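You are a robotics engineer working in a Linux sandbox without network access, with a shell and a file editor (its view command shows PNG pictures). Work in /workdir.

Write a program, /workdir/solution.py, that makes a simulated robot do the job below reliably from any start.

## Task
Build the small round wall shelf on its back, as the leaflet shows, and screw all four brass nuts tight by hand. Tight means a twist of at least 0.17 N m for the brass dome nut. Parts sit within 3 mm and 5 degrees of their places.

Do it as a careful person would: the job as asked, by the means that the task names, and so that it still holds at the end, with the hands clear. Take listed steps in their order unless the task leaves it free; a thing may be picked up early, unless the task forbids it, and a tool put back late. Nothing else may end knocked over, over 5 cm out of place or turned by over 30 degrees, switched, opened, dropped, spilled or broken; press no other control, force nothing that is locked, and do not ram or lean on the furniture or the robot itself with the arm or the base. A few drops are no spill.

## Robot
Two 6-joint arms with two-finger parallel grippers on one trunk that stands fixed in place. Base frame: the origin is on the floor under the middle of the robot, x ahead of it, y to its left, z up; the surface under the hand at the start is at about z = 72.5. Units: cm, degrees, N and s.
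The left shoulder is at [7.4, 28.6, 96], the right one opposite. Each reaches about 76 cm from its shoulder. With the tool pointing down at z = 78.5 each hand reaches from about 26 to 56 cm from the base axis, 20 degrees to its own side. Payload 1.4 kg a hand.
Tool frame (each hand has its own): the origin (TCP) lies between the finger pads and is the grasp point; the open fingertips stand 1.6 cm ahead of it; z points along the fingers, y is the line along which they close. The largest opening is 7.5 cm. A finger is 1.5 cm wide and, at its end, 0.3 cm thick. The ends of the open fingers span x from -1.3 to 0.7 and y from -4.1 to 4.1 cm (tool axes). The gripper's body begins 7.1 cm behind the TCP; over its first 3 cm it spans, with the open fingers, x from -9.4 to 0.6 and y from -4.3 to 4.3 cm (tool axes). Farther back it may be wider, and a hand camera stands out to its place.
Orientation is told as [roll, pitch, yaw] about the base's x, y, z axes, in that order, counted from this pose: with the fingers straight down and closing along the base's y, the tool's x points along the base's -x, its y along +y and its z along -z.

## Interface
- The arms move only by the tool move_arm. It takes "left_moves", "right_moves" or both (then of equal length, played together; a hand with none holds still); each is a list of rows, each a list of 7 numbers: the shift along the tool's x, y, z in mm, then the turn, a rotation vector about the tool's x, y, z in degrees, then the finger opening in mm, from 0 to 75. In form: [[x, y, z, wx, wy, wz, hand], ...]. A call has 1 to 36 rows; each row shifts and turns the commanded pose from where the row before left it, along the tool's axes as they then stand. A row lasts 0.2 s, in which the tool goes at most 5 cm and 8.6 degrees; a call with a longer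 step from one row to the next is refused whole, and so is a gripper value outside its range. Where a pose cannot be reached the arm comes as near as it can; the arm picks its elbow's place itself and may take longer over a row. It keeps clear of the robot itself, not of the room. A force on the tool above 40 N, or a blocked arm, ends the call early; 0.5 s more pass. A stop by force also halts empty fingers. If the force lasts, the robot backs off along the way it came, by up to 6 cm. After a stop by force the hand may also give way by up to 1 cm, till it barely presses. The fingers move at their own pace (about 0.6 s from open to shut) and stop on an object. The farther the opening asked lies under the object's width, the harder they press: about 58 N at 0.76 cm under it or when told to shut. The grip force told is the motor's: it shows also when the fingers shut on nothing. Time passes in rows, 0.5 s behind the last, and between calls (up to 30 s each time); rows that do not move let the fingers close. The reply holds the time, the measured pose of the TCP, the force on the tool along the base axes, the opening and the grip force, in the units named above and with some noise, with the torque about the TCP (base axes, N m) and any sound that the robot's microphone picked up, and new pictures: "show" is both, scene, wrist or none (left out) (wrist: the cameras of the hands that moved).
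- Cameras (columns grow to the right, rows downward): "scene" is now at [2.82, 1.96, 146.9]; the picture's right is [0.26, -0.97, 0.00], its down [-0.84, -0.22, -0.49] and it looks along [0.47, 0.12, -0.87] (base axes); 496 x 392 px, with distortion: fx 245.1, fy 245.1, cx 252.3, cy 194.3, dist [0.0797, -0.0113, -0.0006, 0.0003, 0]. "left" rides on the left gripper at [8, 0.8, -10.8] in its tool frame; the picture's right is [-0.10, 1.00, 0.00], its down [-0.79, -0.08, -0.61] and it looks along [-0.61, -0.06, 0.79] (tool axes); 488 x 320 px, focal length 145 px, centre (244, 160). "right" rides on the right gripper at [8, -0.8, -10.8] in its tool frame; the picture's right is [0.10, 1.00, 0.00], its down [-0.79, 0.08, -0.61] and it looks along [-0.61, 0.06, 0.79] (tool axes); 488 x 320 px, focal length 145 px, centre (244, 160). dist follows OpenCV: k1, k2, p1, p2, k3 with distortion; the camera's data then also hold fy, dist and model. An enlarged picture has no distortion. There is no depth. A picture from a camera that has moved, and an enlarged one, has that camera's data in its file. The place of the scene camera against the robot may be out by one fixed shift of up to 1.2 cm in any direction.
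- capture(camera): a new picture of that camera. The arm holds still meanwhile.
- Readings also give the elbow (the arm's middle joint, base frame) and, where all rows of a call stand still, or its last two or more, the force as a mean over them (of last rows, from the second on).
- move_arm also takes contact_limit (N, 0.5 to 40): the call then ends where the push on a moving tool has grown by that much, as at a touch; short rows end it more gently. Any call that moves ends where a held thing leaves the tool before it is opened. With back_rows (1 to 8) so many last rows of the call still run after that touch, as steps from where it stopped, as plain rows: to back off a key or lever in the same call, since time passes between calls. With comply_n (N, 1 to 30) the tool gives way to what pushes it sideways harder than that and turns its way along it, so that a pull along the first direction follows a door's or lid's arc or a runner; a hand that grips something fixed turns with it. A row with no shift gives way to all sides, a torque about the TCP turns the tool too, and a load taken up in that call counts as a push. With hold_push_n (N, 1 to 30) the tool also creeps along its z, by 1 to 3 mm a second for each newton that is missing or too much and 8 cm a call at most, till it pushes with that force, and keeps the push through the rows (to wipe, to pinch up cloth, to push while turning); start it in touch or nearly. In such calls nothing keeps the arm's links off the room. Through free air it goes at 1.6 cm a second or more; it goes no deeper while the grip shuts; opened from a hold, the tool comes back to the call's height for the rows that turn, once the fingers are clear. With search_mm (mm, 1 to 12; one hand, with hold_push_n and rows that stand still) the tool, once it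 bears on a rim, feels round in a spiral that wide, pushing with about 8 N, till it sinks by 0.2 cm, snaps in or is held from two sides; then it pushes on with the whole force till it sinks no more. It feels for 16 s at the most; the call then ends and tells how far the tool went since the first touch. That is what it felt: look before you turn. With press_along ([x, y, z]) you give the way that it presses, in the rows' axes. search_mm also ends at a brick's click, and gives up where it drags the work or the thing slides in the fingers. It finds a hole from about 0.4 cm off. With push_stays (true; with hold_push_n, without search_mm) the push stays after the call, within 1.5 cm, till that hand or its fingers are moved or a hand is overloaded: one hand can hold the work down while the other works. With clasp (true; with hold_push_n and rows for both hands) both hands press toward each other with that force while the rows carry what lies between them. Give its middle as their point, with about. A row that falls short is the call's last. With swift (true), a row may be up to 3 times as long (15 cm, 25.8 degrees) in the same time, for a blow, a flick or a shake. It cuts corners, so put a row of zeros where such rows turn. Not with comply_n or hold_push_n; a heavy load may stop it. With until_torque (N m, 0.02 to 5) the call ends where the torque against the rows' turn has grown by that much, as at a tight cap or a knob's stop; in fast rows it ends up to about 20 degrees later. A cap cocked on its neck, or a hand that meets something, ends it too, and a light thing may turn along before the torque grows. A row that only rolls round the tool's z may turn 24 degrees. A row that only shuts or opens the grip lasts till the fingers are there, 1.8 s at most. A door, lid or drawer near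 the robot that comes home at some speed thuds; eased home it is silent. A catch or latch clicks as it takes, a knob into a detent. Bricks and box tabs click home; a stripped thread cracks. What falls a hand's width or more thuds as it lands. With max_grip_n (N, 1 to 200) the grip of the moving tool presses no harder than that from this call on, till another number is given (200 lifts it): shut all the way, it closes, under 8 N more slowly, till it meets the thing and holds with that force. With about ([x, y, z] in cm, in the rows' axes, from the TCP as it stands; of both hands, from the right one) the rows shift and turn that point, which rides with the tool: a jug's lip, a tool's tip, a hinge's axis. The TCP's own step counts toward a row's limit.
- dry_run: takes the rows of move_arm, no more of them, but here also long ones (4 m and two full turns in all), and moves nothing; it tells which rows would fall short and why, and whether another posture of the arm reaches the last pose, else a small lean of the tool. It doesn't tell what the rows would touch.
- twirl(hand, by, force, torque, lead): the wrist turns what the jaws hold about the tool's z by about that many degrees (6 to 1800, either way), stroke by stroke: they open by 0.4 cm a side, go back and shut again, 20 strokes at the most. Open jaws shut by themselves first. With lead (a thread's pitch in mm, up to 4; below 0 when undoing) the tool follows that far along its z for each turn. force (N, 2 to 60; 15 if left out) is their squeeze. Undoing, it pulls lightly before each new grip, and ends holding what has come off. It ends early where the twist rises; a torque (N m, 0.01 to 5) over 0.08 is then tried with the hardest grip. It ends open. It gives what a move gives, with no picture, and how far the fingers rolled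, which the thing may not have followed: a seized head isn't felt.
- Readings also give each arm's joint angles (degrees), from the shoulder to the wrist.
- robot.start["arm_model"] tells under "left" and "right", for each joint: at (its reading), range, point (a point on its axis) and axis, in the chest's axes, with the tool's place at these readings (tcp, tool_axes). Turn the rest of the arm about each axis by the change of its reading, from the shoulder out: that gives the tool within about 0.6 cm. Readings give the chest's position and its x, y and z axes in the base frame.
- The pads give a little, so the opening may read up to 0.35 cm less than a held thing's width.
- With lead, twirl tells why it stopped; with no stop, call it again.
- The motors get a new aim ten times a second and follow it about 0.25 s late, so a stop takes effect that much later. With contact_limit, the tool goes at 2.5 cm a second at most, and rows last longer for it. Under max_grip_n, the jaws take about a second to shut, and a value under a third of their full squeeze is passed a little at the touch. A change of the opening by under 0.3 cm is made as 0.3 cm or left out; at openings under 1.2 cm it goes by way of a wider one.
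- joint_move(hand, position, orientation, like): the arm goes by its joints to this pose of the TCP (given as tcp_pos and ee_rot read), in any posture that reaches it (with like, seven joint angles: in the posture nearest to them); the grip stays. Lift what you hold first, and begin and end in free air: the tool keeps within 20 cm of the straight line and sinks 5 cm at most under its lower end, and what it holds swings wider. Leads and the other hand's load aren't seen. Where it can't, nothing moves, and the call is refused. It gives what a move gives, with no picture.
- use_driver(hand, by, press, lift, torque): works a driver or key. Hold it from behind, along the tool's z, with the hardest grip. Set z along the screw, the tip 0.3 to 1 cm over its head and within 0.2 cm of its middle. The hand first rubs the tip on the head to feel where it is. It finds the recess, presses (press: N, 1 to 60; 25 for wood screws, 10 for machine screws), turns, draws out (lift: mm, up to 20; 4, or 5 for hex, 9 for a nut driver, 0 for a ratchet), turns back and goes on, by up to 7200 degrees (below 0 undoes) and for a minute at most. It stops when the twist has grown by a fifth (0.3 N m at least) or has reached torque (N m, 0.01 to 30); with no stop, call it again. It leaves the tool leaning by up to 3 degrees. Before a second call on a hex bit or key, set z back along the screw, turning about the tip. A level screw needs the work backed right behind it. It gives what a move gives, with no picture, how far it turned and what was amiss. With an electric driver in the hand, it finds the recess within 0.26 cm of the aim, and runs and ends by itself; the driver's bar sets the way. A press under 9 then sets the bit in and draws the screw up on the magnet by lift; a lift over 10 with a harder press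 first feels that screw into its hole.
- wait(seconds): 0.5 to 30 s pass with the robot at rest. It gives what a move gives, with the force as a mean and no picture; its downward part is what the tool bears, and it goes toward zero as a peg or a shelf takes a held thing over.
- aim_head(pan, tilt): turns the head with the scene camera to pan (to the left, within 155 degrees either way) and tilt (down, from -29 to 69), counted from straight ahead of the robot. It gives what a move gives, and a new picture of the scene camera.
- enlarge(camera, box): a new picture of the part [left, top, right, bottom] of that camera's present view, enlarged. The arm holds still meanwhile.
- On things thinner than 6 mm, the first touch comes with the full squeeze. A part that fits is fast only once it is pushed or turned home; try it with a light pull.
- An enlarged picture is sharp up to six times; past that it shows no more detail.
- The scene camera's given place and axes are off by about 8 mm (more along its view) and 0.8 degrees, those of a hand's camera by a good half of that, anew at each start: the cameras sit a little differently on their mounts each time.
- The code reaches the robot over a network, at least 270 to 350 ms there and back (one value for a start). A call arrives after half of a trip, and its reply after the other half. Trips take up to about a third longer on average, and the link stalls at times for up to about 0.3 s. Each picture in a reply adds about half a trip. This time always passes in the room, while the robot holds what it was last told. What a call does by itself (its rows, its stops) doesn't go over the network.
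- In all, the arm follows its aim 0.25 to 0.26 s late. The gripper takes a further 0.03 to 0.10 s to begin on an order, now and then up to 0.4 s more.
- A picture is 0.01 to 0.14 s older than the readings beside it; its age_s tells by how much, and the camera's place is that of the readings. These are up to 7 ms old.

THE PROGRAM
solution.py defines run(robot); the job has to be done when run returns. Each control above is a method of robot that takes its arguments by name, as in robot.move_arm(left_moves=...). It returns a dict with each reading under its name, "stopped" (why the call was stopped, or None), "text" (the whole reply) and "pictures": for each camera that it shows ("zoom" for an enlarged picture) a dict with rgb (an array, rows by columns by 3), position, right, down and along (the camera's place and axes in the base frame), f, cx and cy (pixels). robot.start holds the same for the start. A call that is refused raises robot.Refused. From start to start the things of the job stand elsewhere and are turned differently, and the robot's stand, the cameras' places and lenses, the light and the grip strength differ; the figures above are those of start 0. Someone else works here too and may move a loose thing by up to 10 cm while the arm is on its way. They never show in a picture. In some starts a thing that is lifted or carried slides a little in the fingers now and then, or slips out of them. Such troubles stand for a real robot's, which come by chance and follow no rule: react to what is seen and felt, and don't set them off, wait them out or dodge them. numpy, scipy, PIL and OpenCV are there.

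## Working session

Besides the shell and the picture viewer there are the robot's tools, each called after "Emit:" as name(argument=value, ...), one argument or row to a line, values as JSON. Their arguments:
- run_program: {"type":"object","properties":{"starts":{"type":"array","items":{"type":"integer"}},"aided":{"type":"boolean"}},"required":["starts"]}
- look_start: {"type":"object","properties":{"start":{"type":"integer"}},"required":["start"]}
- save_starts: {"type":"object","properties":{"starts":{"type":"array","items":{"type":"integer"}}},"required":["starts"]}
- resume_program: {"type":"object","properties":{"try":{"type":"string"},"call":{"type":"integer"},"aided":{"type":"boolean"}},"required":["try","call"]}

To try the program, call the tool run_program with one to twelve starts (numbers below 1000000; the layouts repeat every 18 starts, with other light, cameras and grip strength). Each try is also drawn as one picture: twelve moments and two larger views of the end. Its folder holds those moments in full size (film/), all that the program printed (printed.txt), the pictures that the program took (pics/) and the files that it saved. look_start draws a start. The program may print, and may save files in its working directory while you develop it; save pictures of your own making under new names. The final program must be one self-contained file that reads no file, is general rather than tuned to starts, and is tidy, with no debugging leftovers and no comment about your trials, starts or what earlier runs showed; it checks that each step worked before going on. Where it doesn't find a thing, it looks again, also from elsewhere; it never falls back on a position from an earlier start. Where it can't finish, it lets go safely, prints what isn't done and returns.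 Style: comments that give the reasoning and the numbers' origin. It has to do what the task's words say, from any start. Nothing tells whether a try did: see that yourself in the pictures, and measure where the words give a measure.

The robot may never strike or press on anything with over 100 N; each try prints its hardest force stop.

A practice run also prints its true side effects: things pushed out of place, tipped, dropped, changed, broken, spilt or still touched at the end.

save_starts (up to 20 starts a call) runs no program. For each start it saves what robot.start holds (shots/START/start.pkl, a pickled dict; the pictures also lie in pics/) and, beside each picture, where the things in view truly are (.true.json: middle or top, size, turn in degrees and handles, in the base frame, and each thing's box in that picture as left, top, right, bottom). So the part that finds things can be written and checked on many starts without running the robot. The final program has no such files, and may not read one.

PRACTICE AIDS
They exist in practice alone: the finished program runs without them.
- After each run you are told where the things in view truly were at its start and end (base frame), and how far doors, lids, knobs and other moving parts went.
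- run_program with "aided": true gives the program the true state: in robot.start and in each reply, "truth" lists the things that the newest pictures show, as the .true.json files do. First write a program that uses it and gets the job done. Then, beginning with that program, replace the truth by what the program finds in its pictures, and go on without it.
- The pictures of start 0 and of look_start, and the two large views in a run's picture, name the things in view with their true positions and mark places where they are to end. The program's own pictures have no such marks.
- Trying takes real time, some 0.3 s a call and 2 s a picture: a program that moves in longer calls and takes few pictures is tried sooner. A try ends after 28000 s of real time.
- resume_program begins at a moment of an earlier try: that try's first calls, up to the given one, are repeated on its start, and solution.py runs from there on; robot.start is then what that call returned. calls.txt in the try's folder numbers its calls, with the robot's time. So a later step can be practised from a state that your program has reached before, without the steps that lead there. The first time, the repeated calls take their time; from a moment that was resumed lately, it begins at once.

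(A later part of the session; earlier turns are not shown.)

```bash
cd /workdir; cat runs/031_start56/notes.txt | grep -v "fit0" | cut -c1-220 | head -30; for s in 62 67 71 66; do echo "=== $s"; grep -E "TROUBLE|STOPPED|CHECKPOINT|direct|relay" runs/031_start$s/notes.txt | grep -v "torque" | cut -c1-230 | awk '/front hoop/{p=1} p' | head -24; done
```

```text
[17 22s 26] CHECKPOINT survey
[17 22s 26] travel left [ 13.9   25.5   78.37  61.99  84.92 -19.39] room 5.9
[19 32s 31] travel left [20.75 18.36 98.83 31.01 97.24 15.1 ] room 3.9
[21 36s 34] CHECKPOINT the check of the left arm
[21 36s 34] travel left [-57.7  19.   82.   77.   90.  -17. ] room 3.6
[22 41s 38] travel right [ 22.59  30.1   71.54  64.23  84.91 -19.4 ] room 5.9
[24 46s 42] travel right [30.57 26.09 87.59 34.62 98.83 11.35] room 3.9
[26 50s 45] CHECKPOINT the check of the right arm
[26 50s 48] TROUBLE the long plank Trouble('no grip on it is in reach') 
[26 50s 48] travel right [-57.7  19.   82.   77.   90.  -17. ] room 3.8
[28 58s 53] AGAIN 0.92 [51.16  3.22 73.4 ] -0.4031742689662622 was [51.16  3.23] -0.3674164811615467
[30 58s 56] AGAIN 0.97 [51.42 37.27 75.13] -0.41156813705990763 was [51.42 37.3 ] -0.3802033466269958
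[32 58s 58] AGAIN 0.94 [ 50.91 -24.33  73.4 ] -90.46935080835698 was [ 50.95 -24.33] -90.40778328188493
[34 58s 61] AGAIN 0.98 [ 51.03 -17.86  73.4 ] 89.5891200476151 was [ 51.02 -17.85] 89.58997975445303
[35 58s 66] TROUBLE the long plank Trouble('no grip on it is in reach') 
[36 58s 69] AGAIN 0.92 [51.16  3.22 73.4 ] -0.39884952136003055 was [51.16  3.23] -0.38017933883758787
[38 58s 71] AGAIN 0.97 [51.41 37.27 75.14] -0.41464819860044905 was [51.42 37.3 ] -0.40662434973340866
[40 58s 73] AGAIN 0.96 [ 50.91 -24.33  73.4 ] -90.46683417702525 was [ 50.95 -24.33] -90.39673444040518
[42 58s 74] AGAIN 0.98 [ 51.03 -17.86  73.4 ] 89.60764794548277 was [ 51.02 -17.84] 89.60393653176973
[43 58s 77] TROUBLE the long plank Trouble('no grip on it is in reach') 
[44 58s 79] AGAIN 0.92 [51.16  3.22 73.4 ] -0.3978796761045821 was [51.16  3.23] -0.38015912266853047
[46 58s 81] AGAIN 0.97 [51.41 37.27 75.14] -0.41462883478643064 was [51.42 37.29] -0.41124384066217756
[48 58s 82] AGAIN 0.94 [ 50.91 -24.33  73.4 ] -90.47017076959342 was [ 50.95 -24.33] -90.39927364888958
[50 58s 84] AGAIN 0.98 [ 51.03 -17.86  73.4 ] 89.60050947673058 was [ 51.02 -17.84] 89.60256411385691
[51 58s 87] TROUBLE the long plank Trouble('no grip on it is in reach') 
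[52 58s 88] AGAIN 0.92 [51.16  3.22 73.4 ] -0.4039886636226996 was [51.16  3.23] -0.3806266663250536
[54 58s 91] AGAIN 0.97 [51.41 37.27 75.14] -0.414221607765456 was [51.42 37.29] -0.4114142619870289
[56 58s 93] AGAIN 0.95 [ 50.91 -24.33  73.4 ] -90.45866268072814 was [ 50.95 -24.33] -90.39895833131479
[58 58s 95] AGAIN 0.97 [ 51.03 -17.86  73.4 ] 89.6059529667359 was [ 51.02 -17.84] 89.6017823307177
[59 58s 97] TROUBLE the long plank Trouble('no grip on it is in reach') 
=== 62
[421 756s 1333] CHECKPOINT the front hoop
[425 770s 1348] direct right yaw -6 lean 20 cost 0 [ 50.79 -34.73  74.01] room 1.30 [ -8.29  42.5  101.24  14.88  87.23  -4.24]
[581 1174s 2211] CHECKPOINT the far right nut
[586 1191s 2227] direct right yaw -7 lean 20 cost 0 [ 45.2  -34.66  74.01] room 2.38 [ -9.3   33.75 117.79   7.26  87.22  -4.65]
[596 1211s 2245] STOPPED stopped in row 8 (right hand): the held thing left the tool; the commanded pose is now the measured one [] [ -9.    15.01 104.33  37.41  87.4   -4.41]
[596 1211s 2245] TROUBLE the near right nut Dropped('a part slipped out of the fingers') 
[606 1230s 2264] direct right yaw -5 lean 20 cost 0 [ 45.45 -33.27  74.02] room 1.88 [ -7.1   33.95 117.51   7.32  87.25  -4.46]
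[640 1297s 2414] TROUBLE the near right nut Trouble('the part or the back hoop is not where it was') 
[647 1320s 2435] direct right yaw 52 lean 15 cost 14 [ 34.06 -26.58  74.03] room 1.28 [  4.38  20.62 139.75   8.31  76.41 -48.89]
[797 1713s 3408] CHECKPOINT the near right nut
[803 1737s 3428] direct left yaw -70 lean 40 cost 12 [ 26.64 -27.81  74.02] room 1.11 [70.83 66.77 59.57 15.26 90.07  0.57]
[819 1799s 3494] direct left yaw -70 lean 40 cost 12 [ 26.73 -28.08  74.02] room 1.15 [70.69 67.55 58.07 16.2  90.11  0.58]
[834 1847s 3561] relay right yaw -40 lean -10 cost 37 to [ 41.55 -35.14  73.4 ] [-0.21  0.53 -0.82] set-down 20 room 1.48 [-26.62  64.79  73.31  67.86  65.39  34.23] pick [ 26.46 -27.73  74.72] room 1.05 [ -8.6   23.16 138.29  25.
[853 1905s 3646] relay right yaw -8 lean 15 cost 25 to [ 27.1  -18.38  73.4 ] [ 0.13  0.22 -0.97] set-down 20 room 1.37 [ 27.9   13.37 151.29   1.23  79.73 -32.45] pick [ 41.77 -34.85  74.01] room 2.47 [-10.21  31.62 120.9   11.26
[872 1964s 3706] direct left yaw -67 lean 20 cost 0 [ 27.03 -18.49  74.02] room 1.46 [66.86 63.4  59.36 39.36 89.98  0.38]
[1009 2336s 4630] CHECKPOINT the far left nut
[1248 3001s 5369] relay right yaw -290 lean 15 cost 23 to [ 43.94 -32.73  73.4 ] [-0.26  0.02 -0.97] set-down 3 room 1.77 [-5.95 60.38 70.59 62.76 88.03 -4.19] pick [ 35.51 -21.42  74.29] room 0.56 [ 14.46  23.35 133.09  13.73  74
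[1257 3025s 5409] STOPPED stopped in row 5 (right hand): the held thing left the tool; the commanded pose is now the measured one [] [ 11.21  17.22 119.86  36.5   76.2  -51.48]
[1257 3025s 5409] TROUBLE the near left nut Dropped('a part slipped out of the fingers') 
[1724 4364s 6723] TROUBLE the near left nut Trouble('no nut could be picked up') 
[2188 5683s 7766] TROUBLE the near left nut Trouble('no nut could be picked up') 
[2652 7020s 8802] TROUBLE the near left nut Trouble('no nut could be picked up') 
[3116 8343s 9840] TROUBLE the near left nut Trouble('no nut could be picked up') 
[3580 9642s 10926] TROUBLE the near left nut Trouble('no nut could be picked up') 
=== 67
[431 771s 1234] CHECKPOINT the front hoop
[435 785s 1253] direct right yaw -2 lean 20 cost 0 [ 50.49 -31.36  74.02] room 1.82 [-0.6  43.6  99.19 14.94 90.02 -1.05]
[622 1244s 2177] CHECKPOINT the far right nut
[627 1262s 2192] direct right yaw -2 lean 20 cost 0 [ 43.62 -31.22  74.02] room 2.45 [ -0.6   32.79 119.62   5.61  90.12  -1.01]
[668 1339s 2324] TROUBLE the near right nut Trouble('the part or the back hoop is not where it was') 
[675 1362s 2346] direct right yaw -4 lean 15 cost 2 [ 34.13 -31.81  74.02] room 1.62 [ -2.04  21.85 138.27   2.94  90.12  -0.71]
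[711 1424s 2553] TROUBLE the near right nut Trouble('the part or the back hoop is not where it was') 
[729 1476s 2645] direct right yaw -3 lean 15 cost 4 [ 32.84 -31.54  74.  ] room 1.10 [ -1.59  19.95 141.41   1.59  90.12  -0.57]
[759 1539s 2800] STOPPED stopped in row 6 (right hand): the force on the tool passed its limit at 52 N (the readings are from after the stop); the commanded pose is now the measured one [] [ 47.58  31.02  85.97  59.77  77.39 -90.4
[767 1545s 2855] TROUBLE the near right nut Trouble('the part or the back hoop is not where it was') 
[783 1592s 2926] direct right yaw -3 lean 10 cost 5 [ 32.27 -31.53  74.  ] room 1.23 [ -1.65  22.22 137.41   8.5   89.93  -0.71]
[941 1986s 3918] CHECKPOINT the near right nut
[947 2011s 3941] direct left yaw -72 lean 45 cost 25 [ 26.37 -33.33  74.03] room 0.99 [70.38 75.26 44.84 16.81 88.44  1.25]
[994 2098s 4106] TROUBLE the far left nut Trouble('the part or the back hoop is not where it was') 
[1027 2183s 4186] TROUBLE the far left nut Trouble('no nut could be picked up') 
[1060 2262s 4259] TROUBLE the far left nut Trouble('no nut could be picked up') 
[1093 2341s 4328] TROUBLE the far left nut Trouble('no nut could be picked up') 
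[1126 2420s 4399] TROUBLE the far left nut Trouble('no nut could be picked up') 
[1159 2500s 4471] TROUBLE the far left nut Trouble('no nut could be picked up') 
=== 71
[502 863s 1495] CHECKPOINT the front hoop
[506 877s 1509] direct right yaw -0 lean 25 cost 0 [ 54.92 -30.04  74.01] room 1.74 [-0.8  48.15 91.18 12.48 89.15 -2.35]
[736 1384s 2517] CHECKPOINT the far right nut
[741 1402s 2532] direct right yaw 0 lean 20 cost 0 [ 48.01 -29.81  74.  ] room 2.42 [ -0.78  39.29 106.82  10.74  89.34  -2.65]
[898 1796s 3425] CHECKPOINT the near right nut
[904 1822s 3449] direct left yaw -68 lean 45 cost 16 [ 30.36 -29.53  74.  ] room 1.69 [67.93 70.43 54.61  5.99 89.14  0.65]
[943 1894s 3616] TROUBLE the far left nut Trouble('the part or the back hoop is not where it was') 
[950 1913s 3645] relay right yaw 13 lean 15 cost 19 to [ 30.05 -13.4   73.4 ] [ 0.17  0.2  -0.97] set-down 5 room 1.37 [ 33.3   22.13 136.75   3.5   84.81 -17.56] pick [ 38.02 -22.78  74.03] room 0.66 [ 11.5   27.92 126.95   7.01 
[960 1939s 3669] STOPPED stopped in row 7 (right hand): the held thing left the tool; the commanded pose is now the measured one [] [ 31.59  11.6  132.13  18.32  84.94 -16.91]
[960 1939s 3669] TROUBLE the far left nut Dropped('a part slipped out of the fingers') 
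[970 1962s 3692] direct left yaw -45 lean 25 cost 6 [ 33.61 -17.17  74.02] room 1.19 [60.84 62.4  62.18 27.8  95.46 15.36]
[1127 2355s 4568] CHECKPOINT the far left nut
[1467 3324s 5615] relay left yaw -89 lean 15 cost 272 to [ 30.06 -11.    73.4 ] [ 0.13 -0.22 -0.97] set-down 146 room 1.43 [59.98 53.94 75.76 32.2  88.47  0.86] pick [23.99 -7.87 73.61] room 1.01 [ 64.91  44.94  96.26  21.8   82.3
[1469 3354s 5636] TROUBLE the near left nut Trouble('no nut could be picked up') 
[1925 4656s 6868] TROUBLE the near left nut Trouble('no nut could be picked up') 
[2312 5740s 7743] relay left yaw -90 lean 15 cost 281 to [ 30.06 -11.    73.4 ] [ 0.13 -0.22 -0.97] set-down 155 room 1.44 [59.95 53.83 75.7  32.35 88.43  0.81] pick [23.96 -8.23 73.62] room 1.03 [ 65.11  45.34  95.12  22.65  81.9
[2393 5980s 7916] TROUBLE the near left nut Trouble('no nut could be picked up') 
[2720 6928s 8675] relay left yaw -89 lean 15 cost 266 to [ 30.06 -11.    73.4 ] [ 0.13 -0.22 -0.97] set-down 140 room 1.44 [59.75 54.17 75.47 33.21 88.19  0.67] pick [23.95 -7.87 73.61] room 1.01 [ 64.66  44.96  96.23  22.77  81.7
[2852 7329s 8977] TROUBLE the near left nut Trouble('no nut could be picked up') 
[3015 7791s 9361] relay left yaw -14 lean -15 cost 72 to [ 30.05 -13.4   73.4 ] [ 0.28 -0.5  -0.82] set-down 15 room 1.49 [ 61.03  45.35 100.35  -5.14  88.47   0.66] pick [23.89 -7.87 73.57] room 0.66 [56.52 68.11 55.95 63.96 77.5
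[3317 8656s 10025] TROUBLE the near left nut Trouble('no nut could be picked up') 
[3351 8750s 10105] relay left yaw 0 lean -15 cost 62 to [ 30.05 -13.4   73.4 ] [ 0.34 -0.62 -0.71] set-down 7 room 1.32 [ 61.24  43.22 111.52 -27.83  88.76   0.77] pick [23.66 -9.52 73.64] room 0.46 [56.31 65.59 60.3  59.54 74.89 
    options = [(part, direct(part)[0]) for part in self.candidates(kind)]
=== 66
[450 726s 1227] CHECKPOINT the front hoop
[454 738s 1240] direct right yaw -2 lean 40 cost 0 [ 52.71 -31.78  74.  ] room 0.90 [ -0.6   37.85 120.86 -18.06  90.57   0.39]
[468 762s 1274] TROUBLE the far right nut Trouble('the part or the back hoop is not where it was') 
[482 797s 1322] direct right yaw -2 lean 40 cost 0 [ 48.58 -31.78  74.02] room 1.07 [ -0.63  32.78 131.63 -23.78  90.69   0.55]
[755 1380s 2541] CHECKPOINT the far right nut
[760 1398s 2557] direct right yaw -2 lean 20 cost 0 [ 52.91 -31.6   74.01] room 2.40 [-0.54 46.22 94.35 19.72 89.98  0.38]
[940 1824s 3551] CHECKPOINT the near right nut
[945 1841s 3572] relay right yaw -2 lean 25 cost 12 to [ 37.58 -15.46  73.4 ] [ 0.38  0.18 -0.91] set-down 0 room 1.75 [ 27.7   26.37 133.62  -4.5   90.35   2.03] pick [ 62.65 -31.95  74.02] room 2.35 [-0.77 62.44 63.25 29.5  89.9
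[963 1887s 3628] direct left yaw -55 lean 20 cost 0 [ 37.39 -15.62  74.02] room 1.46 [56.55 61.7  63.09 32.86 89.65  0.12]
[1190 2380s 4735] CHECKPOINT the far left nut
[1195 2396s 4757] relay right yaw 0 lean 20 cost 10 to [ 37.58 -15.46  73.4 ] [ 0.31  0.14 -0.94] set-down 0 room 1.50 [ 27.68  28.44 128.08   3.95  90.11   2.02] pick [ 42.16 -29.91  74.02] room 1.93 [  2.25  29.63 126.07   4.83 
[1214 2444s 4816] direct left yaw -55 lean 20 cost 0 [ 37.41 -15.6   74.  ] room 1.45 [56.52 61.8  63.35 32.96 89.67  0.14]
[1382 2846s 5816] CHECKPOINT the near left nut
[1383 2846s 5818] TROUBLE the last check of the nuts Trouble('one does not show on its rod') 
[1425 2921s 5930] TROUBLE the last check of the nuts Trouble('one does not show on its rod') 
[1448 2965s 5993] CHECKPOINT the last check of the nuts
```

```bash
cd /workdir; ls; ls src dev; wc -l src/*.py; ls runs | tail -20
```

```text
dev
pics
runs
shots
solution.py
src
start0
dev:
arm0.py
base.py
bias.py
build.py
cal.pkl
cal.py
cal2.py
cal3.py
calls.py
col.py
ed.py
fing.py
fits.py
g.pkl
geo.py
geo2.py
geo3.py
geo4.py
harness.py
kin.py
lib.py
m.png
m2.png
mock.py
mocks.sh
mont.py
n.sh
p1.py
pm.py
reach.py
refit.py
s1.py
s2.py
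src_031
sub.py
t1.py
t_gauge.py
t_plan.py
t_spots.py
vis0.py
x2.py

src:
10_geometry.py
20_vision.py
30_arm.py
40_cell.py
45_small.py
50_job.py
60_nuts.py
70_run.py
   337 src/10_geometry.py
   366 src/20_vision.py
   382 src/30_arm.py
   302 src/40_cell.py
   284 src/45_small.py
   416 src/50_job.py
   118 src/60_nuts.py
   151 src/70_run.py
  2356 total
027_start45
027_start47
027_start50
027_start51
027_start52
028_start39
029_start38
030_start0
031_start56
031_start57
031_start58
031_start61
031_start62
031_start64
031_start65
031_start66
031_start67
031_start69
031_start70
031_start71
```

```bash
cd /workdir; cat src/10_geometry.py src/20_vision.py
```

```text
"""Builds the small round wall shelf: two planks, four spacers, the front hoop, four nuts.

The holes are only 1.5 mm wider than the rods, while the arms are soft and their
readings are out by millimetres and degrees. So every fit is steered by sight:
edge models of the parts are fitted to enlarged pictures, which gives the parts'
places and the hands' true poses, and the joints are then nudged into line.

Units are cm and degrees. Poses are 4 x 4 matrices in the base frame. A twist is a
shift (cm) and a turn (radians) about a pose's own origin, along the base's axes.
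"""
import itertools

import cv2
import numpy as np
from scipy.spatial.transform import Rotation

X, Y, Z = np.eye(3)
DEG = np.pi / 180


class Trouble(Exception):
    """A step that cannot be finished."""


class Dropped(Trouble):
    """What a hand held has left it."""


def best_first(options, surcharge):
    """Yields (cost, option) pairs, cheapest first, working out the slow `surcharge` only as needed.

    An infinite surcharge rules an option out.
    """
    ready = []
    for cost, option in sorted(options, key=lambda pair: pair[0]):
        while ready and ready[0][0] <= cost:
            yield ready.pop(0)
        extra = surcharge(option)
        if extra < np.inf:
            ready = sorted([*ready, (cost + extra, option)], key=lambda pair: pair[0])
    yield from ready


def cheapest(options, surcharge):
    return next(best_first(options, surcharge), (np.inf, None))


# ---------------------------------------------------------------- poses

def unit(v):
    return v / np.maximum(np.linalg.norm(v, axis=-1, keepdims=True), 1e-9)


def turn(vector):
    """The rotation matrix of a rotation vector in radians."""
    return cv2.Rodrigues(np.asarray(vector, float))[0]


def turn_vector(R):
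    return Rotation.from_matrix(R).as_rotvec()


def pose(position=(0, 0, 0), R=np.eye(3)):
    T = np.eye(4)
    T[:3, :3], T[:3, 3] = R, position
    return T


def inverse(T):
    return pose(-T[:3, :3].T @ T[:3, 3], T[:3, :3].T)


def apply(T, points):
    return np.asarray(points, float) @ T[:3, :3].T + T[:3, 3]


def twisted(T, twist):
    return pose(T[:3, 3] + twist[:3], turn(twist[3:]) @ T[:3, :3])


def twist_between(start, end):
    return np.r_[end[:3, 3] - start[:3, 3], turn_vector(end[:3, :3] @ start[:3, :3].T)]


def shifted(T, shift):
    return pose(T[:3, 3] + shift, T[:3, :3])


def heading(T):
    """The direction of a pose's x axis seen from above, in degrees."""
    return np.arctan2(T[1, 0], T[0, 0]) / DEG


def wrapped(degrees):
    return (degrees + 180) % 360 - 180


def upright(position, yaw=0.0):
    return pose(position, turn(Z * yaw * DEG))


def spread(shift, angle):
    """The covariance of a twist with these deviations (cm, degrees; one or three of each)."""
    return np.diag(np.r_[np.ones(3) * shift, np.ones(3) * angle * DEG] ** 2)


def sliding(shift, angle):
    """The covariance of a thing that may slide and turn on its level support."""
    return spread([shift, shift, 1e-3], [1e-3, 1e-3, angle])


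FINGERS_DOWN = np.diag([-1.0, 1.0, -1.0])


def hand_axes(yaw, lean):
    """Tool axes with the fingers leaning `lean` degrees from straight down toward `yaw`.

    The lean is about the closing line, so the pads stay upright and so does what they hold.
    """
    return turn(Z * yaw * DEG) @ turn(-Y * lean * DEG) @ FINGERS_DOWN


# ---------------------------------------------------------------- the parts' shapes
# Sizes as measured in pictures from many sides. A part's origin is the middle of its underside.

RING_OUTER, RING_INNER, HOOP_THICK = 15.44, 14.59, 0.82
BAR_X, BAR_HALF = (5.0, -7.0), 0.76             # the long bar and the short bar
ROD_Y, ROD_RADIUS, ROD_TOP = (11.2, 9.4), 0.29, 13.6
HOLE_RADIUS = 0.375
PLANK_HALF, PLANK_THICK, PLANK_HIGH = (13.1, 11.9), 1.39, 10.0
SPACER_RADIUS, SPACER_HIGH, SPACER_BORE = 0.805, 1.0, 0.355
NUT_RADIUS, NUT_SIDE, NUT_HIGH = 1.24, 1.24, 1.7
BOARD_HALF, BOARD_THICK = (17.0, 47.0), 0.9
BOARD_OFFSET = 4.0                              # from the back hoop's middle to the board's, toward the front hoop
FRONT_HOOP_REST = 1.77                          # height of the blocks under the front hoop
# The blocks on the board, as (x, y, half length, half width, height): they hold the planks and bear the front hoop.
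BLOCKS = ([(x, y + gap, 1.2, 0.5, 2.18) for x in (-6, 6) for y in (-25, -31.5) for gap in (-1.3, 1.3)]
          + [(x, y, 1.15, 1.15, FRONT_HOOP_REST) for x in BAR_X for y in (24, 36)])
# Edges are rounded, so parts touch up to 1 mm outside their outlines. These are the heights, as
# pictures give them, at which a part rests on its seat and at which it meets a rod's tip.
PLANK_SEAT, SPACER_SEAT, FRONT_SEAT, NUT_SEAT = np.cumsum([0.97, PLANK_HIGH, SPACER_HIGH, HOOP_THICK])
ROD_TIP = ROD_TOP + 0.1
PLANK_WEIGHT, HOOP_WEIGHT = (1.7, 1.55), 1.7    # N, from how far the wrist sags under each
TABLE_Z = 72.5                                  # from the robot's description
RODS = [(bar, side) for bar in (0, 1) for side in (-1, 1)]


def rod_foot(rod):
    bar, side = rod
    return np.array([BAR_X[bar], side * ROD_Y[bar], 0.0])


SAMPLE = 0.2    # spacing of the points along a modelled edge


def straight_edge(a, b, face_1, face_2, trim=0.12):
    """Edge points as rows of (point, tangent, one face's normal, the other's).

    A normal's length is its face's width: a face too thin to resolve blurs the edge.
    """
    a, b = np.asarray(a, float), np.asarray(b, float)
    length = np.linalg.norm(b - a)
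    along = np.linspace(trim, length - trim, max(2, int(length / SAMPLE)))
    points = a + along[:, None] * unit(b - a)
    return np.stack(np.broadcast_arrays(points, unit(b - a), face_1, face_2), 1)


def round_edge(centre, radius, face_1, face_2):
    """A level circular edge; each face's normal is given as (outward, upward)."""
    count = max(28, int(2 * np.pi * radius / SAMPLE))
    angle = (np.arange(count) + 0.5) * 2 * np.pi / count
    out = np.stack([np.cos(angle), np.sin(angle), 0 * angle], 1)
    return np.stack([centre + radius * out, np.cross(Z, out),
                     face_1[0] * out + face_1[1] * Z, face_2[0] * out + face_2[1] * Z], 1)


def box_edges(low, high):
    size, edges = np.subtract(high, low), []
    for k in range(3):
        i, j = (k + 1) % 3, (k + 2) % 3
        for side_i in (0, 1):
            for side_j in (0, 1):
                a = low + np.eye(3)[i] * size[i] * side_i + np.eye(3)[j] * size[j] * side_j
                edges.append(straight_edge(a, a + np.eye(3)[k] * size[k],
                                           np.eye(3)[i] * (2 * side_i - 1) * size[j],
                                           np.eye(3)[j] * (2 * side_j - 1) * size[i]))
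    return edges


def box_solid(low, high, inset=0.03):
    """A convex solid as planes (A, b) with A p <= b inside; the inset spares its own edges."""
    return np.r_[np.eye(3), -np.eye(3)], np.r_[high, np.negative(low)] - inset


def post_solid(foot, radius, height):
    angle = np.arange(12) * np.pi / 6
    A = np.r_[np.stack([np.cos(angle), np.sin(angle), 0 * angle], 1), [Z, -Z]]
    return A, A @ foot + np.r_[np.full(12, 0.93 * radius), height - 0.03, -0.03]


def placed(solid, T):
    A = solid[0] @ T[:3, :3].T
    return A, solid[1] + A @ T[:3, 3]


class Shape:
    """Fixed edges, the solids that hide things, upright cylinders (foot, radius, height) and the holes' mouths."""

    def __init__(self, edges, solids=(), posts=(), holes=((0, 0, 0),), ring=False):
        self.edges, self.solids, self.posts, self.holes, self.ring = np.concatenate(edges), solids, posts, holes, ring

    def edges_from(self, eye):
        """All edges as seen from a point: a cylinder's outline moves with the eye."""
        edges = [self.edges]
        for foot, radius, height in self.posts:
            to_eye = (eye - foot) * [1, 1, 0]
            near = min(radius / max(np.linalg.norm(to_eye), 1e-3), 1.0)
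            to_eye = unit(to_eye)
            for side in (-1, 1):
                a = foot + radius * (near * to_eye + side * np.sqrt(1 - near ** 2) * np.cross(Z, to_eye))
                edges.append(straight_edge(a, a + height * Z, 4 * radius * to_eye, -to_eye))
        return np.concatenate(edges)


def hoop_shape(holes):
    wide, edges, solids = RING_OUTER - RING_INNER, [], []
    for z, up in ((HOOP_THICK, wide), (0, -wide)):
        edges.append(round_edge(z * Z, RING_OUTER, (0, up), (HOOP_THICK, 0)))
        inner = round_edge(z * Z, RING_INNER, (0, up), (-HOOP_THICK, 0))
        edges.append(inner[np.abs(inner[:, 0, :1] - BAR_X).min(1) > BAR_HALF + 0.2])
    for x in BAR_X:
        half = np.sqrt(RING_INNER ** 2 - (abs(x) + BAR_HALF) ** 2)
        low, high = np.array([x - BAR_HALF, -half, 0]), np.array([x + BAR_HALF, half, HOOP_THICK])
        edges += box_edges(low, high)[4:8]      # the four that run along the bar
        solids.append(box_solid(low, high))
    if holes:
        edges += [round_edge(rod_foot(rod) + HOOP_THICK * Z, HOLE_RADIUS, (0, 1), (0, 1)) for rod in RODS]
    return Shape(edges, solids, holes=[rod_foot(rod) for rod in RODS], ring=True)


def rod_shape(rod):
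    foot = rod_foot(rod) + HOOP_THICK * Z
    height = ROD_TOP - HOOP_THICK
    return Shape([round_edge(foot + (height - 0.06) * Z, ROD_RADIUS - 0.03, (0, 1), (0, 1))],
                 [post_solid(foot, ROD_RADIUS, height - 0.06)], [(foot, ROD_RADIUS, height)])


def plank_shape(bar):
    """The plank runs along its own y, as it does on the hoop."""
    high = np.array([PLANK_THICK / 2, PLANK_HALF[bar], PLANK_HIGH])
    low = high * [-1, -1, 0]
    holes = [side * ROD_Y[bar] * Y for side in (-1, 1)]
    rims = [round_edge(hole + PLANK_HIGH * Z, HOLE_RADIUS, (0, 1), (0, 1)) for hole in holes]
    return Shape(box_edges(low, high) + rims, [box_solid(low, high)], holes=holes)


def spacer_shape():
    wall, foot, edges = SPACER_RADIUS - SPACER_BORE, np.zeros(3), []
    for centre, up in ((SPACER_HIGH * Z, 1), (foot, -1)):
        edges += [round_edge(centre, SPACER_RADIUS, (0, up * wall), (SPACER_HIGH, 0)),
                  round_edge(centre, SPACER_BORE, (0, up), (0, up))]
    return Shape(edges, [post_solid(foot, SPACER_RADIUS, SPACER_HIGH)], [(foot, SPACER_RADIUS, SPACER_HIGH)])


def nut_shape():
    """The nut's twelve flats are taken as round; its dome only hides things."""
    foot = np.zeros(3)
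    return Shape([round_edge(NUT_SIDE * Z, NUT_RADIUS, (0.3, 0.95), (NUT_SIDE, 0)),
                  round_edge(foot, NUT_RADIUS, (0, -1), (NUT_SIDE, 0))],
                 [post_solid(foot, NUT_RADIUS, NUT_SIDE), post_solid(foot, 0.8, NUT_HIGH - 0.08)],
                 [(foot, NUT_RADIUS, NUT_SIDE)])


# The small parts: shape, radius and height of the side that the fingers hold.
SMALL = {"spacer": (spacer_shape(), SPACER_RADIUS, SPACER_HIGH), "nut": (nut_shape(), NUT_RADIUS, NUT_SIDE)}


def blocks_shape():
    corners = [(np.array([x - dx, y - dy, 0]), np.array([x + dx, y + dy, height])) for x, y, dx, dy, height in BLOCKS]
    return Shape([edge for box in corners for edge in box_edges(*box)], [box_solid(*box) for box in corners])


def board_shape():
    """The job board; its origin is the middle of its top face."""
    high = np.r_[BOARD_HALF, 0.0]
    return Shape(box_edges(-high - BOARD_THICK * Z, high), [box_solid(-high - BOARD_THICK * Z, high)])


# A finger's outline as its hand camera sees it: (tool x, distance out from the pad, tool z).
FINGER = np.array([[0.6, 0, 1.65], [-0.44, 0, 1.68], [-1.68, 0, 0.4], [-3.7, 0.08, -2.8],
                   [0.6, 0.3, 1.57], [0.58, 0.78, -1.04], [0.56, 2.16, -4.3]])
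FINGER_LINES = ((0, 1), (1, 2), (2, 3), (4, 5), (5, 6), (0, 4))
FINGERTIP = 1.65    # how far the fingers reach past the TCP


def fingers_shape(width):
    corners = [(FINGER + Y * width / 2) * [1, side, 1] for side in (-1, 1)]
    toward_camera = np.array([3.0, 0, -4.0])
    return Shape([straight_edge(c[a], c[b], toward_camera, toward_camera, 0.08)
                  for c in corners for a, b in FINGER_LINES])


def gripper_solids(width):
    """The fingers, the gripper's body and its motor, a little oversize, in the tool's frame."""
    solids = [box_solid([-9.6, -6.6, -11.5], [0.9, 6.6, -6.0]), box_solid([-8, -3.6, -22], [-0.8, 3.6, -11])]
    for side in (-1, 1):
        for z_low, z_high, thick, flare in ((-1.0, 1.85, 0.95, 0.18), (-7.0, -1.0, 0.95, 0.43)):
            A = np.array([X, Z, -Z, -side * Y, [0, side, flare], [-1, 0, 0.62]])
            solids.append((A, np.array([0.72, z_high, -z_low, 0.06 - width / 2,
                                        width / 2 + thick - flare, 2.05])))
    return solids


TIP_POINTS = 16     # so many of the gripper's points belong to the fingers' ends, and come first


def gripper_points(width, camera):
    """Points over the outside of the fingers, the gripper and its camera, in the tool's frame."""
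    tip = [[0.6, 0.3, 1.65], [-0.45, 0.3, 1.65], [0.6, 0, 1.65], [-0.45, 0, 1.65], [0.6, 0.55, 0.3],
           [-1.7, 0.55, 0.4], [0.6, 0.8, -1], [-2.6, 0.8, -1]]
    root = [[0.6, 1.5, -2.7], [-3.7, 1.5, -2.8], [0.6, 2.2, -4.3], [-3, 2.2, -4.3], [-6, 2.2, -4.3],
            [0.6, 2.2, -6], [-4, 2.2, -6], [-8.5, 2.2, -6]]
    fingers = [(np.array(part) + Y * width / 2) * [1, side, 1] for part in (tip, root) for side in (-1, 1)]
    body = [[x, y, z] for x in (-9.4, -7, -4.4, -2, 0.6) for y in np.linspace(-5, 5, 9) for z in (-7.1, -9, -11)]
    motor = [[-4.4 + 3.6 * np.cos(a), 3.6 * np.sin(a), z] for a in np.arange(8) * np.pi / 4 for z in (-14, -19, -24)]
    cube = [apply(camera, [x, y, z]) for x in (-1.4, 0, 1.4) for y in (-1.4, 0, 1.4) for z in (-2.6, -1.2, 0.2)]
    bracket = np.linspace([0, 0, -16], apply(camera, -1.2 * Z), 5)
    return np.concatenate([*fingers, body, motor, cube, bracket])


def clearance(points, solids):
    """How far the nearest of the points is from the nearest of the solids (never overrated)."""
    return min((points @ A.T - b).max(1).min() for A, b in solids)


# The plate that carries both arms, from the head camera's view of it and from where dry runs fall short.
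PLATE = box_solid([-20, -43.5, 79.5], [16.4, 43.5, 86])


# ---------------------------------------------------------------- seeing

class Frame:
    """A pose that pictures can improve, and the shape that sits there, if any.

    It rides on `parent`; `cov` is the covariance of its twist along the parent's axes.
    """

    def __init__(self, local, cov=None, parent=None, shape=None):
        self.local, self.cov, self.parent, self.shape = local, cov, parent, shape

    @property
    def T(self):
        return self.local if self.parent is None else self.parent.T @ self.local

    def solids(self):
        return [placed(solid, self.T) for solid in self.shape.solids]

    def rides_on(self, frame):
        return self is frame or (self.parent is not None and self.parent.rides_on(frame))

    def attach(self, parent, cov):
        """From now on it rides on another frame (or none), from where it is."""
< truncated lines 363-424 >
...hidden(self.T[:3, 3], points, solids, [thing.T for thing in things if thing.shape.ring])

    def sample(self, pixels, image=None):
        pixels = np.asarray(pixels, np.float32)
        return cv2.remap(self.image if image is None else image, pixels[..., 0], pixels[..., 1],
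                         cv2.INTER_LINEAR, borderMode=cv2.BORDER_REPLICATE)

    def edge_field(self, blur):
        """Edge strength by direction (as a doubled angle), less its wider mean so that grain counts little."""
        smooth = cv2.GaussianBlur(self.image, (0, 0), 0.8)
        gx, gy = cv2.Sobel(smooth, -1, 1, 0) / 8, cv2.Sobel(smooth, -1, 0, 1) / 8
        xx, xy, yy = (gx * gx).mean(2), (gx * gy).mean(2), (gy * gy).mean(2)
        strength = np.sqrt(xx + yy) + 1e-3
        field = np.dstack([xx - yy, 2 * xy]) / (strength * (strength + 8))[..., None]
        return cv2.GaussianBlur(field, (0, 0), blur) - 0.6 * cv2.GaussianBlur(field, (0, 0), 3 * blur + 2)

    def nearest_edges(self, pixels, normals, reach):
        """For each point, how far along its normal the likeliest edge lies, and how strong it is."""
        steps = np.arange(-reach - 3, reach + 3.01, 0.5)
        line = pixels[:, None] + steps[:, None] * normals[:, None]
        beside = normals[:, None, ::-1] * [1, -1]
        profile = sum(self.sample(line + k * beside) for k in (-1, 0, 1)) / 3
        taps = np.arange(-5, 6) * 0.5
        kernel = taps * np.exp(-taps ** 2)
        slope = cv2.filter2D(profile, -1, (kernel / (kernel @ taps))[None].astype(np.float32))
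        strength, steps = np.sqrt((slope[:, 5:-5] ** 2).mean(2)), steps[6:-6]
        left, middle, right = strength[:, :-2], strength[:, 1:-1], strength[:, 2:]
        peaks = (middle >= left) & (middle > right) & (middle > 2.5)
        merit = peaks * np.sqrt(middle) * np.exp(-2 * (steps / reach) ** 2)
        best = np.arange(len(pixels)), merit.argmax(1)
        a, b, c = left[best], middle[best], right[best]
        return steps[best[1]] + 0.25 * (a - c) / np.minimum(a - 2 * b + c, -1e-6), b * peaks[best]


def hidden(eye, points, solids, rings):
    """Which points a solid or a hoop's ring hides from the eye."""
    rays, out = points - eye, np.zeros(len(points), bool)
    for A, b in solids:
        speed = rays @ A.T
        with np.errstate(divide="ignore", invalid="ignore"):
            meets = (b - A @ eye) / speed
        out |= np.where(speed < 0, meets, 0).max(1).clip(0) < np.where(speed >= 0, meets, 1).min(1).clip(max=1)
    for T in rings:
        start, rays = apply(inverse(T), eye), (points - eye) @ T[:3, :3]
        for z in (0.1, HOOP_THICK - 0.1):
            share = (z - start[2]) / np.where(abs(rays[:, 2]) < 1e-6, 1e-6, rays[:, 2])
            radius = np.linalg.norm(start[:2] + share[:, None] * rays[:, :2], axis=1)
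            out |= (share > 0) & (share < 0.998) & (radius > RING_INNER + 0.02) & (radius < RING_OUTER - 0.02)
    return out


class Outline:
    """The edge points of one body that one picture should show."""

    def __init__(self, picture, body, others):
        self.picture, self.body = picture, body
        eye = apply(inverse(body.T), picture.T[:3, 3])
        edges = body.shape.edges_from(eye)
        points = apply(body.T, edges[:, 0])
        depth = apply(inverse(picture.T), points)[:, 2].clip(1e-3)
        pixels = picture.project(points)
        view = unit(eye - edges[:, 0])
        facing = np.einsum("nfk,nk->nf", unit(edges[:, 2:]), view)
        widths = np.einsum("nfk,nk->nf", edges[:, 2:], view) * (picture.f / depth)[:, None]
        # Edges under 4 px apart run together; points closer than 3 px tell nothing new.
        weight = np.where(widths > 0.7, widths / 4, 1).min(1).clip(0.15, 1) ** 2 * (widths.max(1) / 3).clip(0, 1)
        spaced = np.arange(len(edges)) * 0.618 % 1 < SAMPLE * picture.f / depth / 3
        keep = np.flatnonzero(spaced & (facing.max(1) > 0.1) & (depth > 2)
                              & (pixels > 4).all(1) & (pixels < picture.size - 5).all(1))
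        keep = keep[~picture.hides(points[keep], others)]
        self.edges, self.weight = edges[keep], weight[keep]

    def place(self):
        """The points in the base frame, their pixels and the edge's normal in the picture."""
        points = apply(self.body.T, self.edges[:, 0])
        along = np.einsum("nij,nj->ni", self.picture.slope(points), self.edges[:, 1] @ self.body.T[:3, :3].T)
        return points, self.picture.project(points), unit(along)[:, ::-1] * [1, -1]

    def jacobian(self, points, free):
        """How the pixels move with the twists of the free frames."""
        slope = self.picture.slope(points)
        J = np.zeros((len(points), 2, 6 * len(free)))
        for k, frame in enumerate(free):
            sign = self.body.rides_on(frame) - self.picture.camera.rides_on(frame)
            if sign:
                axes = sign * (np.eye(3) if frame.parent is None else frame.parent.T[:3, :3])
                lever = (points - frame.T[:3, 3])[:, None]
                J[:, :, 6 * k:6 * k + 6] = np.concatenate([slope @ axes, np.cross(lever, slope) @ axes], 2)
        return J


def outlines(pictures, bodies, others=()):
    found = [Outline(picture, body, [*bodies, *others]) for picture in pictures for body in bodies
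             if picture.only in (None, body)]
    return [outline for outline in found if len(outline.edges) > 2]


def sound(cov):
    """A covariance with the rounding errors of many updates taken out."""
    values, vectors = np.linalg.eigh((cov + cov.T) / 2)
    return vectors * values.clip(1e-10, 100) @ vectors.T


def joint_covariance(frames):
    cov = np.zeros((6 * len(frames),) * 2)
    for k, frame in enumerate(frames):
        cov[6 * k:6 * k + 6, 6 * k:6 * k + 6] = sound(frame.cov)
    return cov


def coarse_fit(pictures, bodies, free, others):
    """Draws poses from the frames' uncertainty and closes in on those that lie best on edges."""
    seen = outlines(pictures, bodies, others)
    if not seen:
        return
    stride = 1 + sum(len(o.edges) for o in seen) // 600
    views = []
    for picture in pictures:
        parts = []
        for outline in (o for o in seen if o.picture is picture):
            points, pixels, n = (a[::stride] for a in outline.place())
            direction = np.stack([n[:, 0] ** 2 - n[:, 1] ** 2, 2 * n[:, 0] * n[:, 1]], 1)
            parts.append((pixels, outline.jacobian(points, free), direction))
        if parts:
            views.append((picture, *map(np.concatenate, zip(*parts))))
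    random = np.random.default_rng(0)
    mean, cov = np.zeros(6 * len(free)), joint_covariance(free)
    prior = np.linalg.inv(cov)
    for _ in range(9):
        twists = mean + random.standard_normal((900, len(mean))) @ np.linalg.cholesky(cov).T
        score, widest = 0, 0
        for picture, pixels, J, direction in views:
            moves = (twists @ J.reshape(-1, len(mean)).T).reshape(len(twists), -1, 2)
            scatter = moves.std(0).mean()
            widest = max(widest, scatter)
            field = picture.edge_field(np.clip(scatter / 4, 1.0, 5.0))
            score = score + np.einsum("cnk,nk->c", picture.sample(pixels + moves, field), direction)
        score -= 0.01 * np.ptp(score) * np.einsum("ci,ij,cj->c", twists, prior, twists) / 2
        best = twists[np.argsort(-score)[:30]]
        mean, cov = best[:10].mean(0), 0.7 * np.cov(best.T) + 0.12 * cov
        if widest < 1.5:
            break
    for k, frame in enumerate(free):
        frame.local = twisted(frame.local, mean[6 * k:6 * k + 6])


def fit(pictures, bodies, free, others=(), coarse=True):
    """Moves the free frames till the bodies' edges lie on the pictures' edges.

    `others` only hide things. Returns for each body the share of its edge points
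    that found an edge within a pixel, and how many points there were.
    """
    starts, prior = [frame.local for frame in free], np.linalg.inv(joint_covariance(free))
    if coarse and free:
        coarse_fit(pictures, bodies, free, others)
    information, seen = prior, []
    for number, reach in enumerate((5, 3.5, 2.5, 2, 2) if free else (2,)):
        if number in (0, 2):
            seen = outlines(pictures, bodies, others)
        for outline in seen:
            _, pixels, normals = outline.place()
            offset, outline.strength = outline.picture.nearest_edges(pixels, normals, reach)
            outline.found = pixels + offset[:, None] * normals
        for _ in range(3 if free else 0):
            information = prior.copy()
            pull = prior @ np.concatenate([twist_between(f.local, T) for f, T in zip(free, starts)])
            for outline in seen:
                points, pixels, normals = outline.place()
                J = np.einsum("ni,nij->nj", normals, outline.jacobian(points, free))
                miss = ((outline.found - pixels) * normals).sum(1)
                # Neighbouring points err alike, so each counts as if it were 1.4 px uncertain.
                weight = 0.5 * outline.weight * (outline.strength / 15).clip(0, 1)
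                weight /= 1 + (miss / (0.25 * reach)) ** 2
                information += J.T @ (J * weight[:, None])
                pull += J.T @ (miss * weight)
            step = np.linalg.solve(information, pull)
            for k, frame in enumerate(free):
                frame.local = twisted(frame.local, step[6 * k:6 * k + 6])
    cov = np.linalg.inv(information)
    for k, frame in enumerate(free):
        frame.cov = cov[6 * k:6 * k + 6, 6 * k:6 * k + 6]
    hits = {body: [] for body in bodies}
    for outline in seen:
        _, pixels, normals = outline.place()
        miss = ((outline.found - pixels) * normals).sum(1)
        hits[outline.body].extend((abs(miss) < 1) & (outline.strength > 3.5))
    return {body: (np.mean(hit) if hit else 0.0, len(hit)) for body, hit in hits.items()}


def support(result, bodies):
    """The share of the edge points of these bodies that a fit found."""
    return sum(result[b][0] * result[b][1] for b in bodies) / max(sum(result[b][1] for b in bodies), 1)


def search_level(picture, shape, z, centre, half, yaws, count=1):
    """The best poses of a shape standing at height z within `half` (x, y) of a centre."""
    field = picture.edge_field(max(1.0, 0.4 * picture.f / np.linalg.norm(picture.T[:3, 3] - np.r_[centre, z])))
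    grid = np.stack(np.meshgrid(np.arange(-half[0], half[0], 0.7), np.arange(-half[1], half[1], 0.7), [0]), -1)
    grid, found = grid.reshape(-1, 3), []
    for yaw in yaws:
        body = Frame(upright(np.r_[centre, z], yaw), shape=shape)
        outline = Outline(picture, body, [body])
        if len(outline.edges) < 10:
            continue
        points, _, n = (a[::1 + len(outline.edges) // 130] for a in outline.place())
        direction = np.stack([n[:, 0] ** 2 - n[:, 1] ** 2, 2 * n[:, 0] * n[:, 1]], 1)
        pixels = picture.project(points + grid[:, None])
        inside = ((pixels > 0) & (pixels < picture.size - 1)).all(2)
        score = (np.einsum("cnk,nk->cn", picture.sample(pixels, field), direction) * inside).mean(1)
        found += [(score[k], shifted(body.T, grid[k])) for k in np.argsort(-score)[:60]]
    best = []
    for _, T in sorted(found, key=lambda item: -item[0]):
        if all(np.linalg.norm(T[:3, 3] - other[:3, 3]) > 4 for other in best):
            best.append(T)
    return best[:count]


def colour_spots(picture, board, things):
    """White and brass-coloured patches of a small part's size on and round the board.

    The picture is laid flat as if seen from above; the grey board gives the white balance.
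    Returns (merit, kind, point), best first.
    """
    cell, (half_x, half_y) = 0.15, np.add(BOARD_HALF, 12)
    grid = np.stack(np.meshgrid(np.arange(-half_x, half_x, cell), np.arange(-half_y, half_y, cell), [0.8]), -1)[:, :, 0]
    points = apply(board, grid)
    inside = picture.covers(points) & (unit(picture.T[:3, 3] - points)[..., 2] > 0.4)
    on_board = inside & (abs(grid[..., :2]) < BOARD_HALF).all(2)
    if not on_board.any():
        return []
    top = picture.sample(picture.project(points).clip(-1, 1000))
    plain = top[on_board & (np.ptp(top, axis=2) < 0.3 * top.max(2))]
    if len(plain) > 100:
        top *= np.median(plain.mean(1, keepdims=True) / plain.clip(1), 0)
    light = top.min(2)
    ground = cv2.medianBlur(light.clip(0, 255).astype(np.uint8), 41)
    red, green, blue = np.moveaxis(top, 2, 0)
    warmth = (red - blue) / (red + blue + 10)
    masks = {"spacer": (light > np.minimum(1.35 * ground + 15, 0.5 * ground + 115)) & (abs(warmth) < 0.1),
             "nut": (warmth > 0.15) & (green < red) & (green > 0.35 * red + 0.65 * blue)}
    offsets = np.hypot(*np.mgrid[-20:21, -20:21]) * cell
    rays = np.exp(1j * np.arange(16) * np.pi / 8)[:, None] * np.arange(1, 2.6, 0.1) / cell
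    spots = []
    for kind, mask in masks.items():
        mask &= inside
        mask[mask] = ~(picture.hides(points[mask], things) | picture.hides(points[mask] - 0.7 * Z, things))
        radius, mask = SMALL[kind][1], mask.astype(np.float32)
        disc, rim = offsets < radius, abs(offsets - radius - 1.1) < 0.35
        merit = cv2.filter2D(mask, -1, disc / disc.sum() - 1.5 * rim / rim.sum())
        signal = light if kind == "spacer" else mask
        middle = cv2.filter2D(signal, -1, disc / disc.sum())
        for _ in range(12):
            best = np.unravel_index(merit.argmax(), merit.shape)
            if merit[best] < 0.45:
                break
            # A part stands out on all sides; glare beside a shadow, or a stripe, does not.
            around = picture.sample(np.dstack([best[1] + radius * rays.real, best[0] + radius * rays.imag]), signal)
            if around.min(1).max() < 0.85 * middle[best]:
                spots.append((merit[best], kind, points[best]))
            cv2.circle(merit, best[::-1], int(1.7 * radius / cell), 0, -1)
    # A nut's highlights are white too.
    nuts = [point for _, kind, point in spots if kind == "nut"]
    spots = [spot for spot in spots if spot[1] == "nut" or all(np.linalg.norm(spot[2] - nut) > 1.4 for nut in nuts)]
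    return sorted(spots, key=lambda spot: -spot[0])


def view_box(data, T, points, margin):
    """The box of a camera's plain picture that holds these points with a margin (cm) round them."""
    p = apply(inverse(T), points)
    p[:, 2] = p[:, 2].clip(2)
    flat = p[:, :2] / p[:, 2:]
    k = data.get("dist", (0, 0))
    radius = (flat ** 2).sum(1, keepdims=True).clip(max=3)
    pixels = data["f"] * flat * (1 + k[0] * radius + k[1] * radius ** 2) + [data["cx"], data["cy"]]
    size = np.array(data["rgb"].shape[1::-1], float)
    pad = margin * data["f"] / p[:, 2:]
    low, high = (pixels - pad).min(0).clip(0, size), (pixels + pad).max(0).clip(0, size)
    half = size / 2 * np.clip(((high - low) / size).max(), 1 / 6, 1)    # sharp up to six times
    middle = np.clip((low + high) / 2, half, size - half)
    return [int(round(v)) for v in (*(middle - half), *(middle + half))]
```

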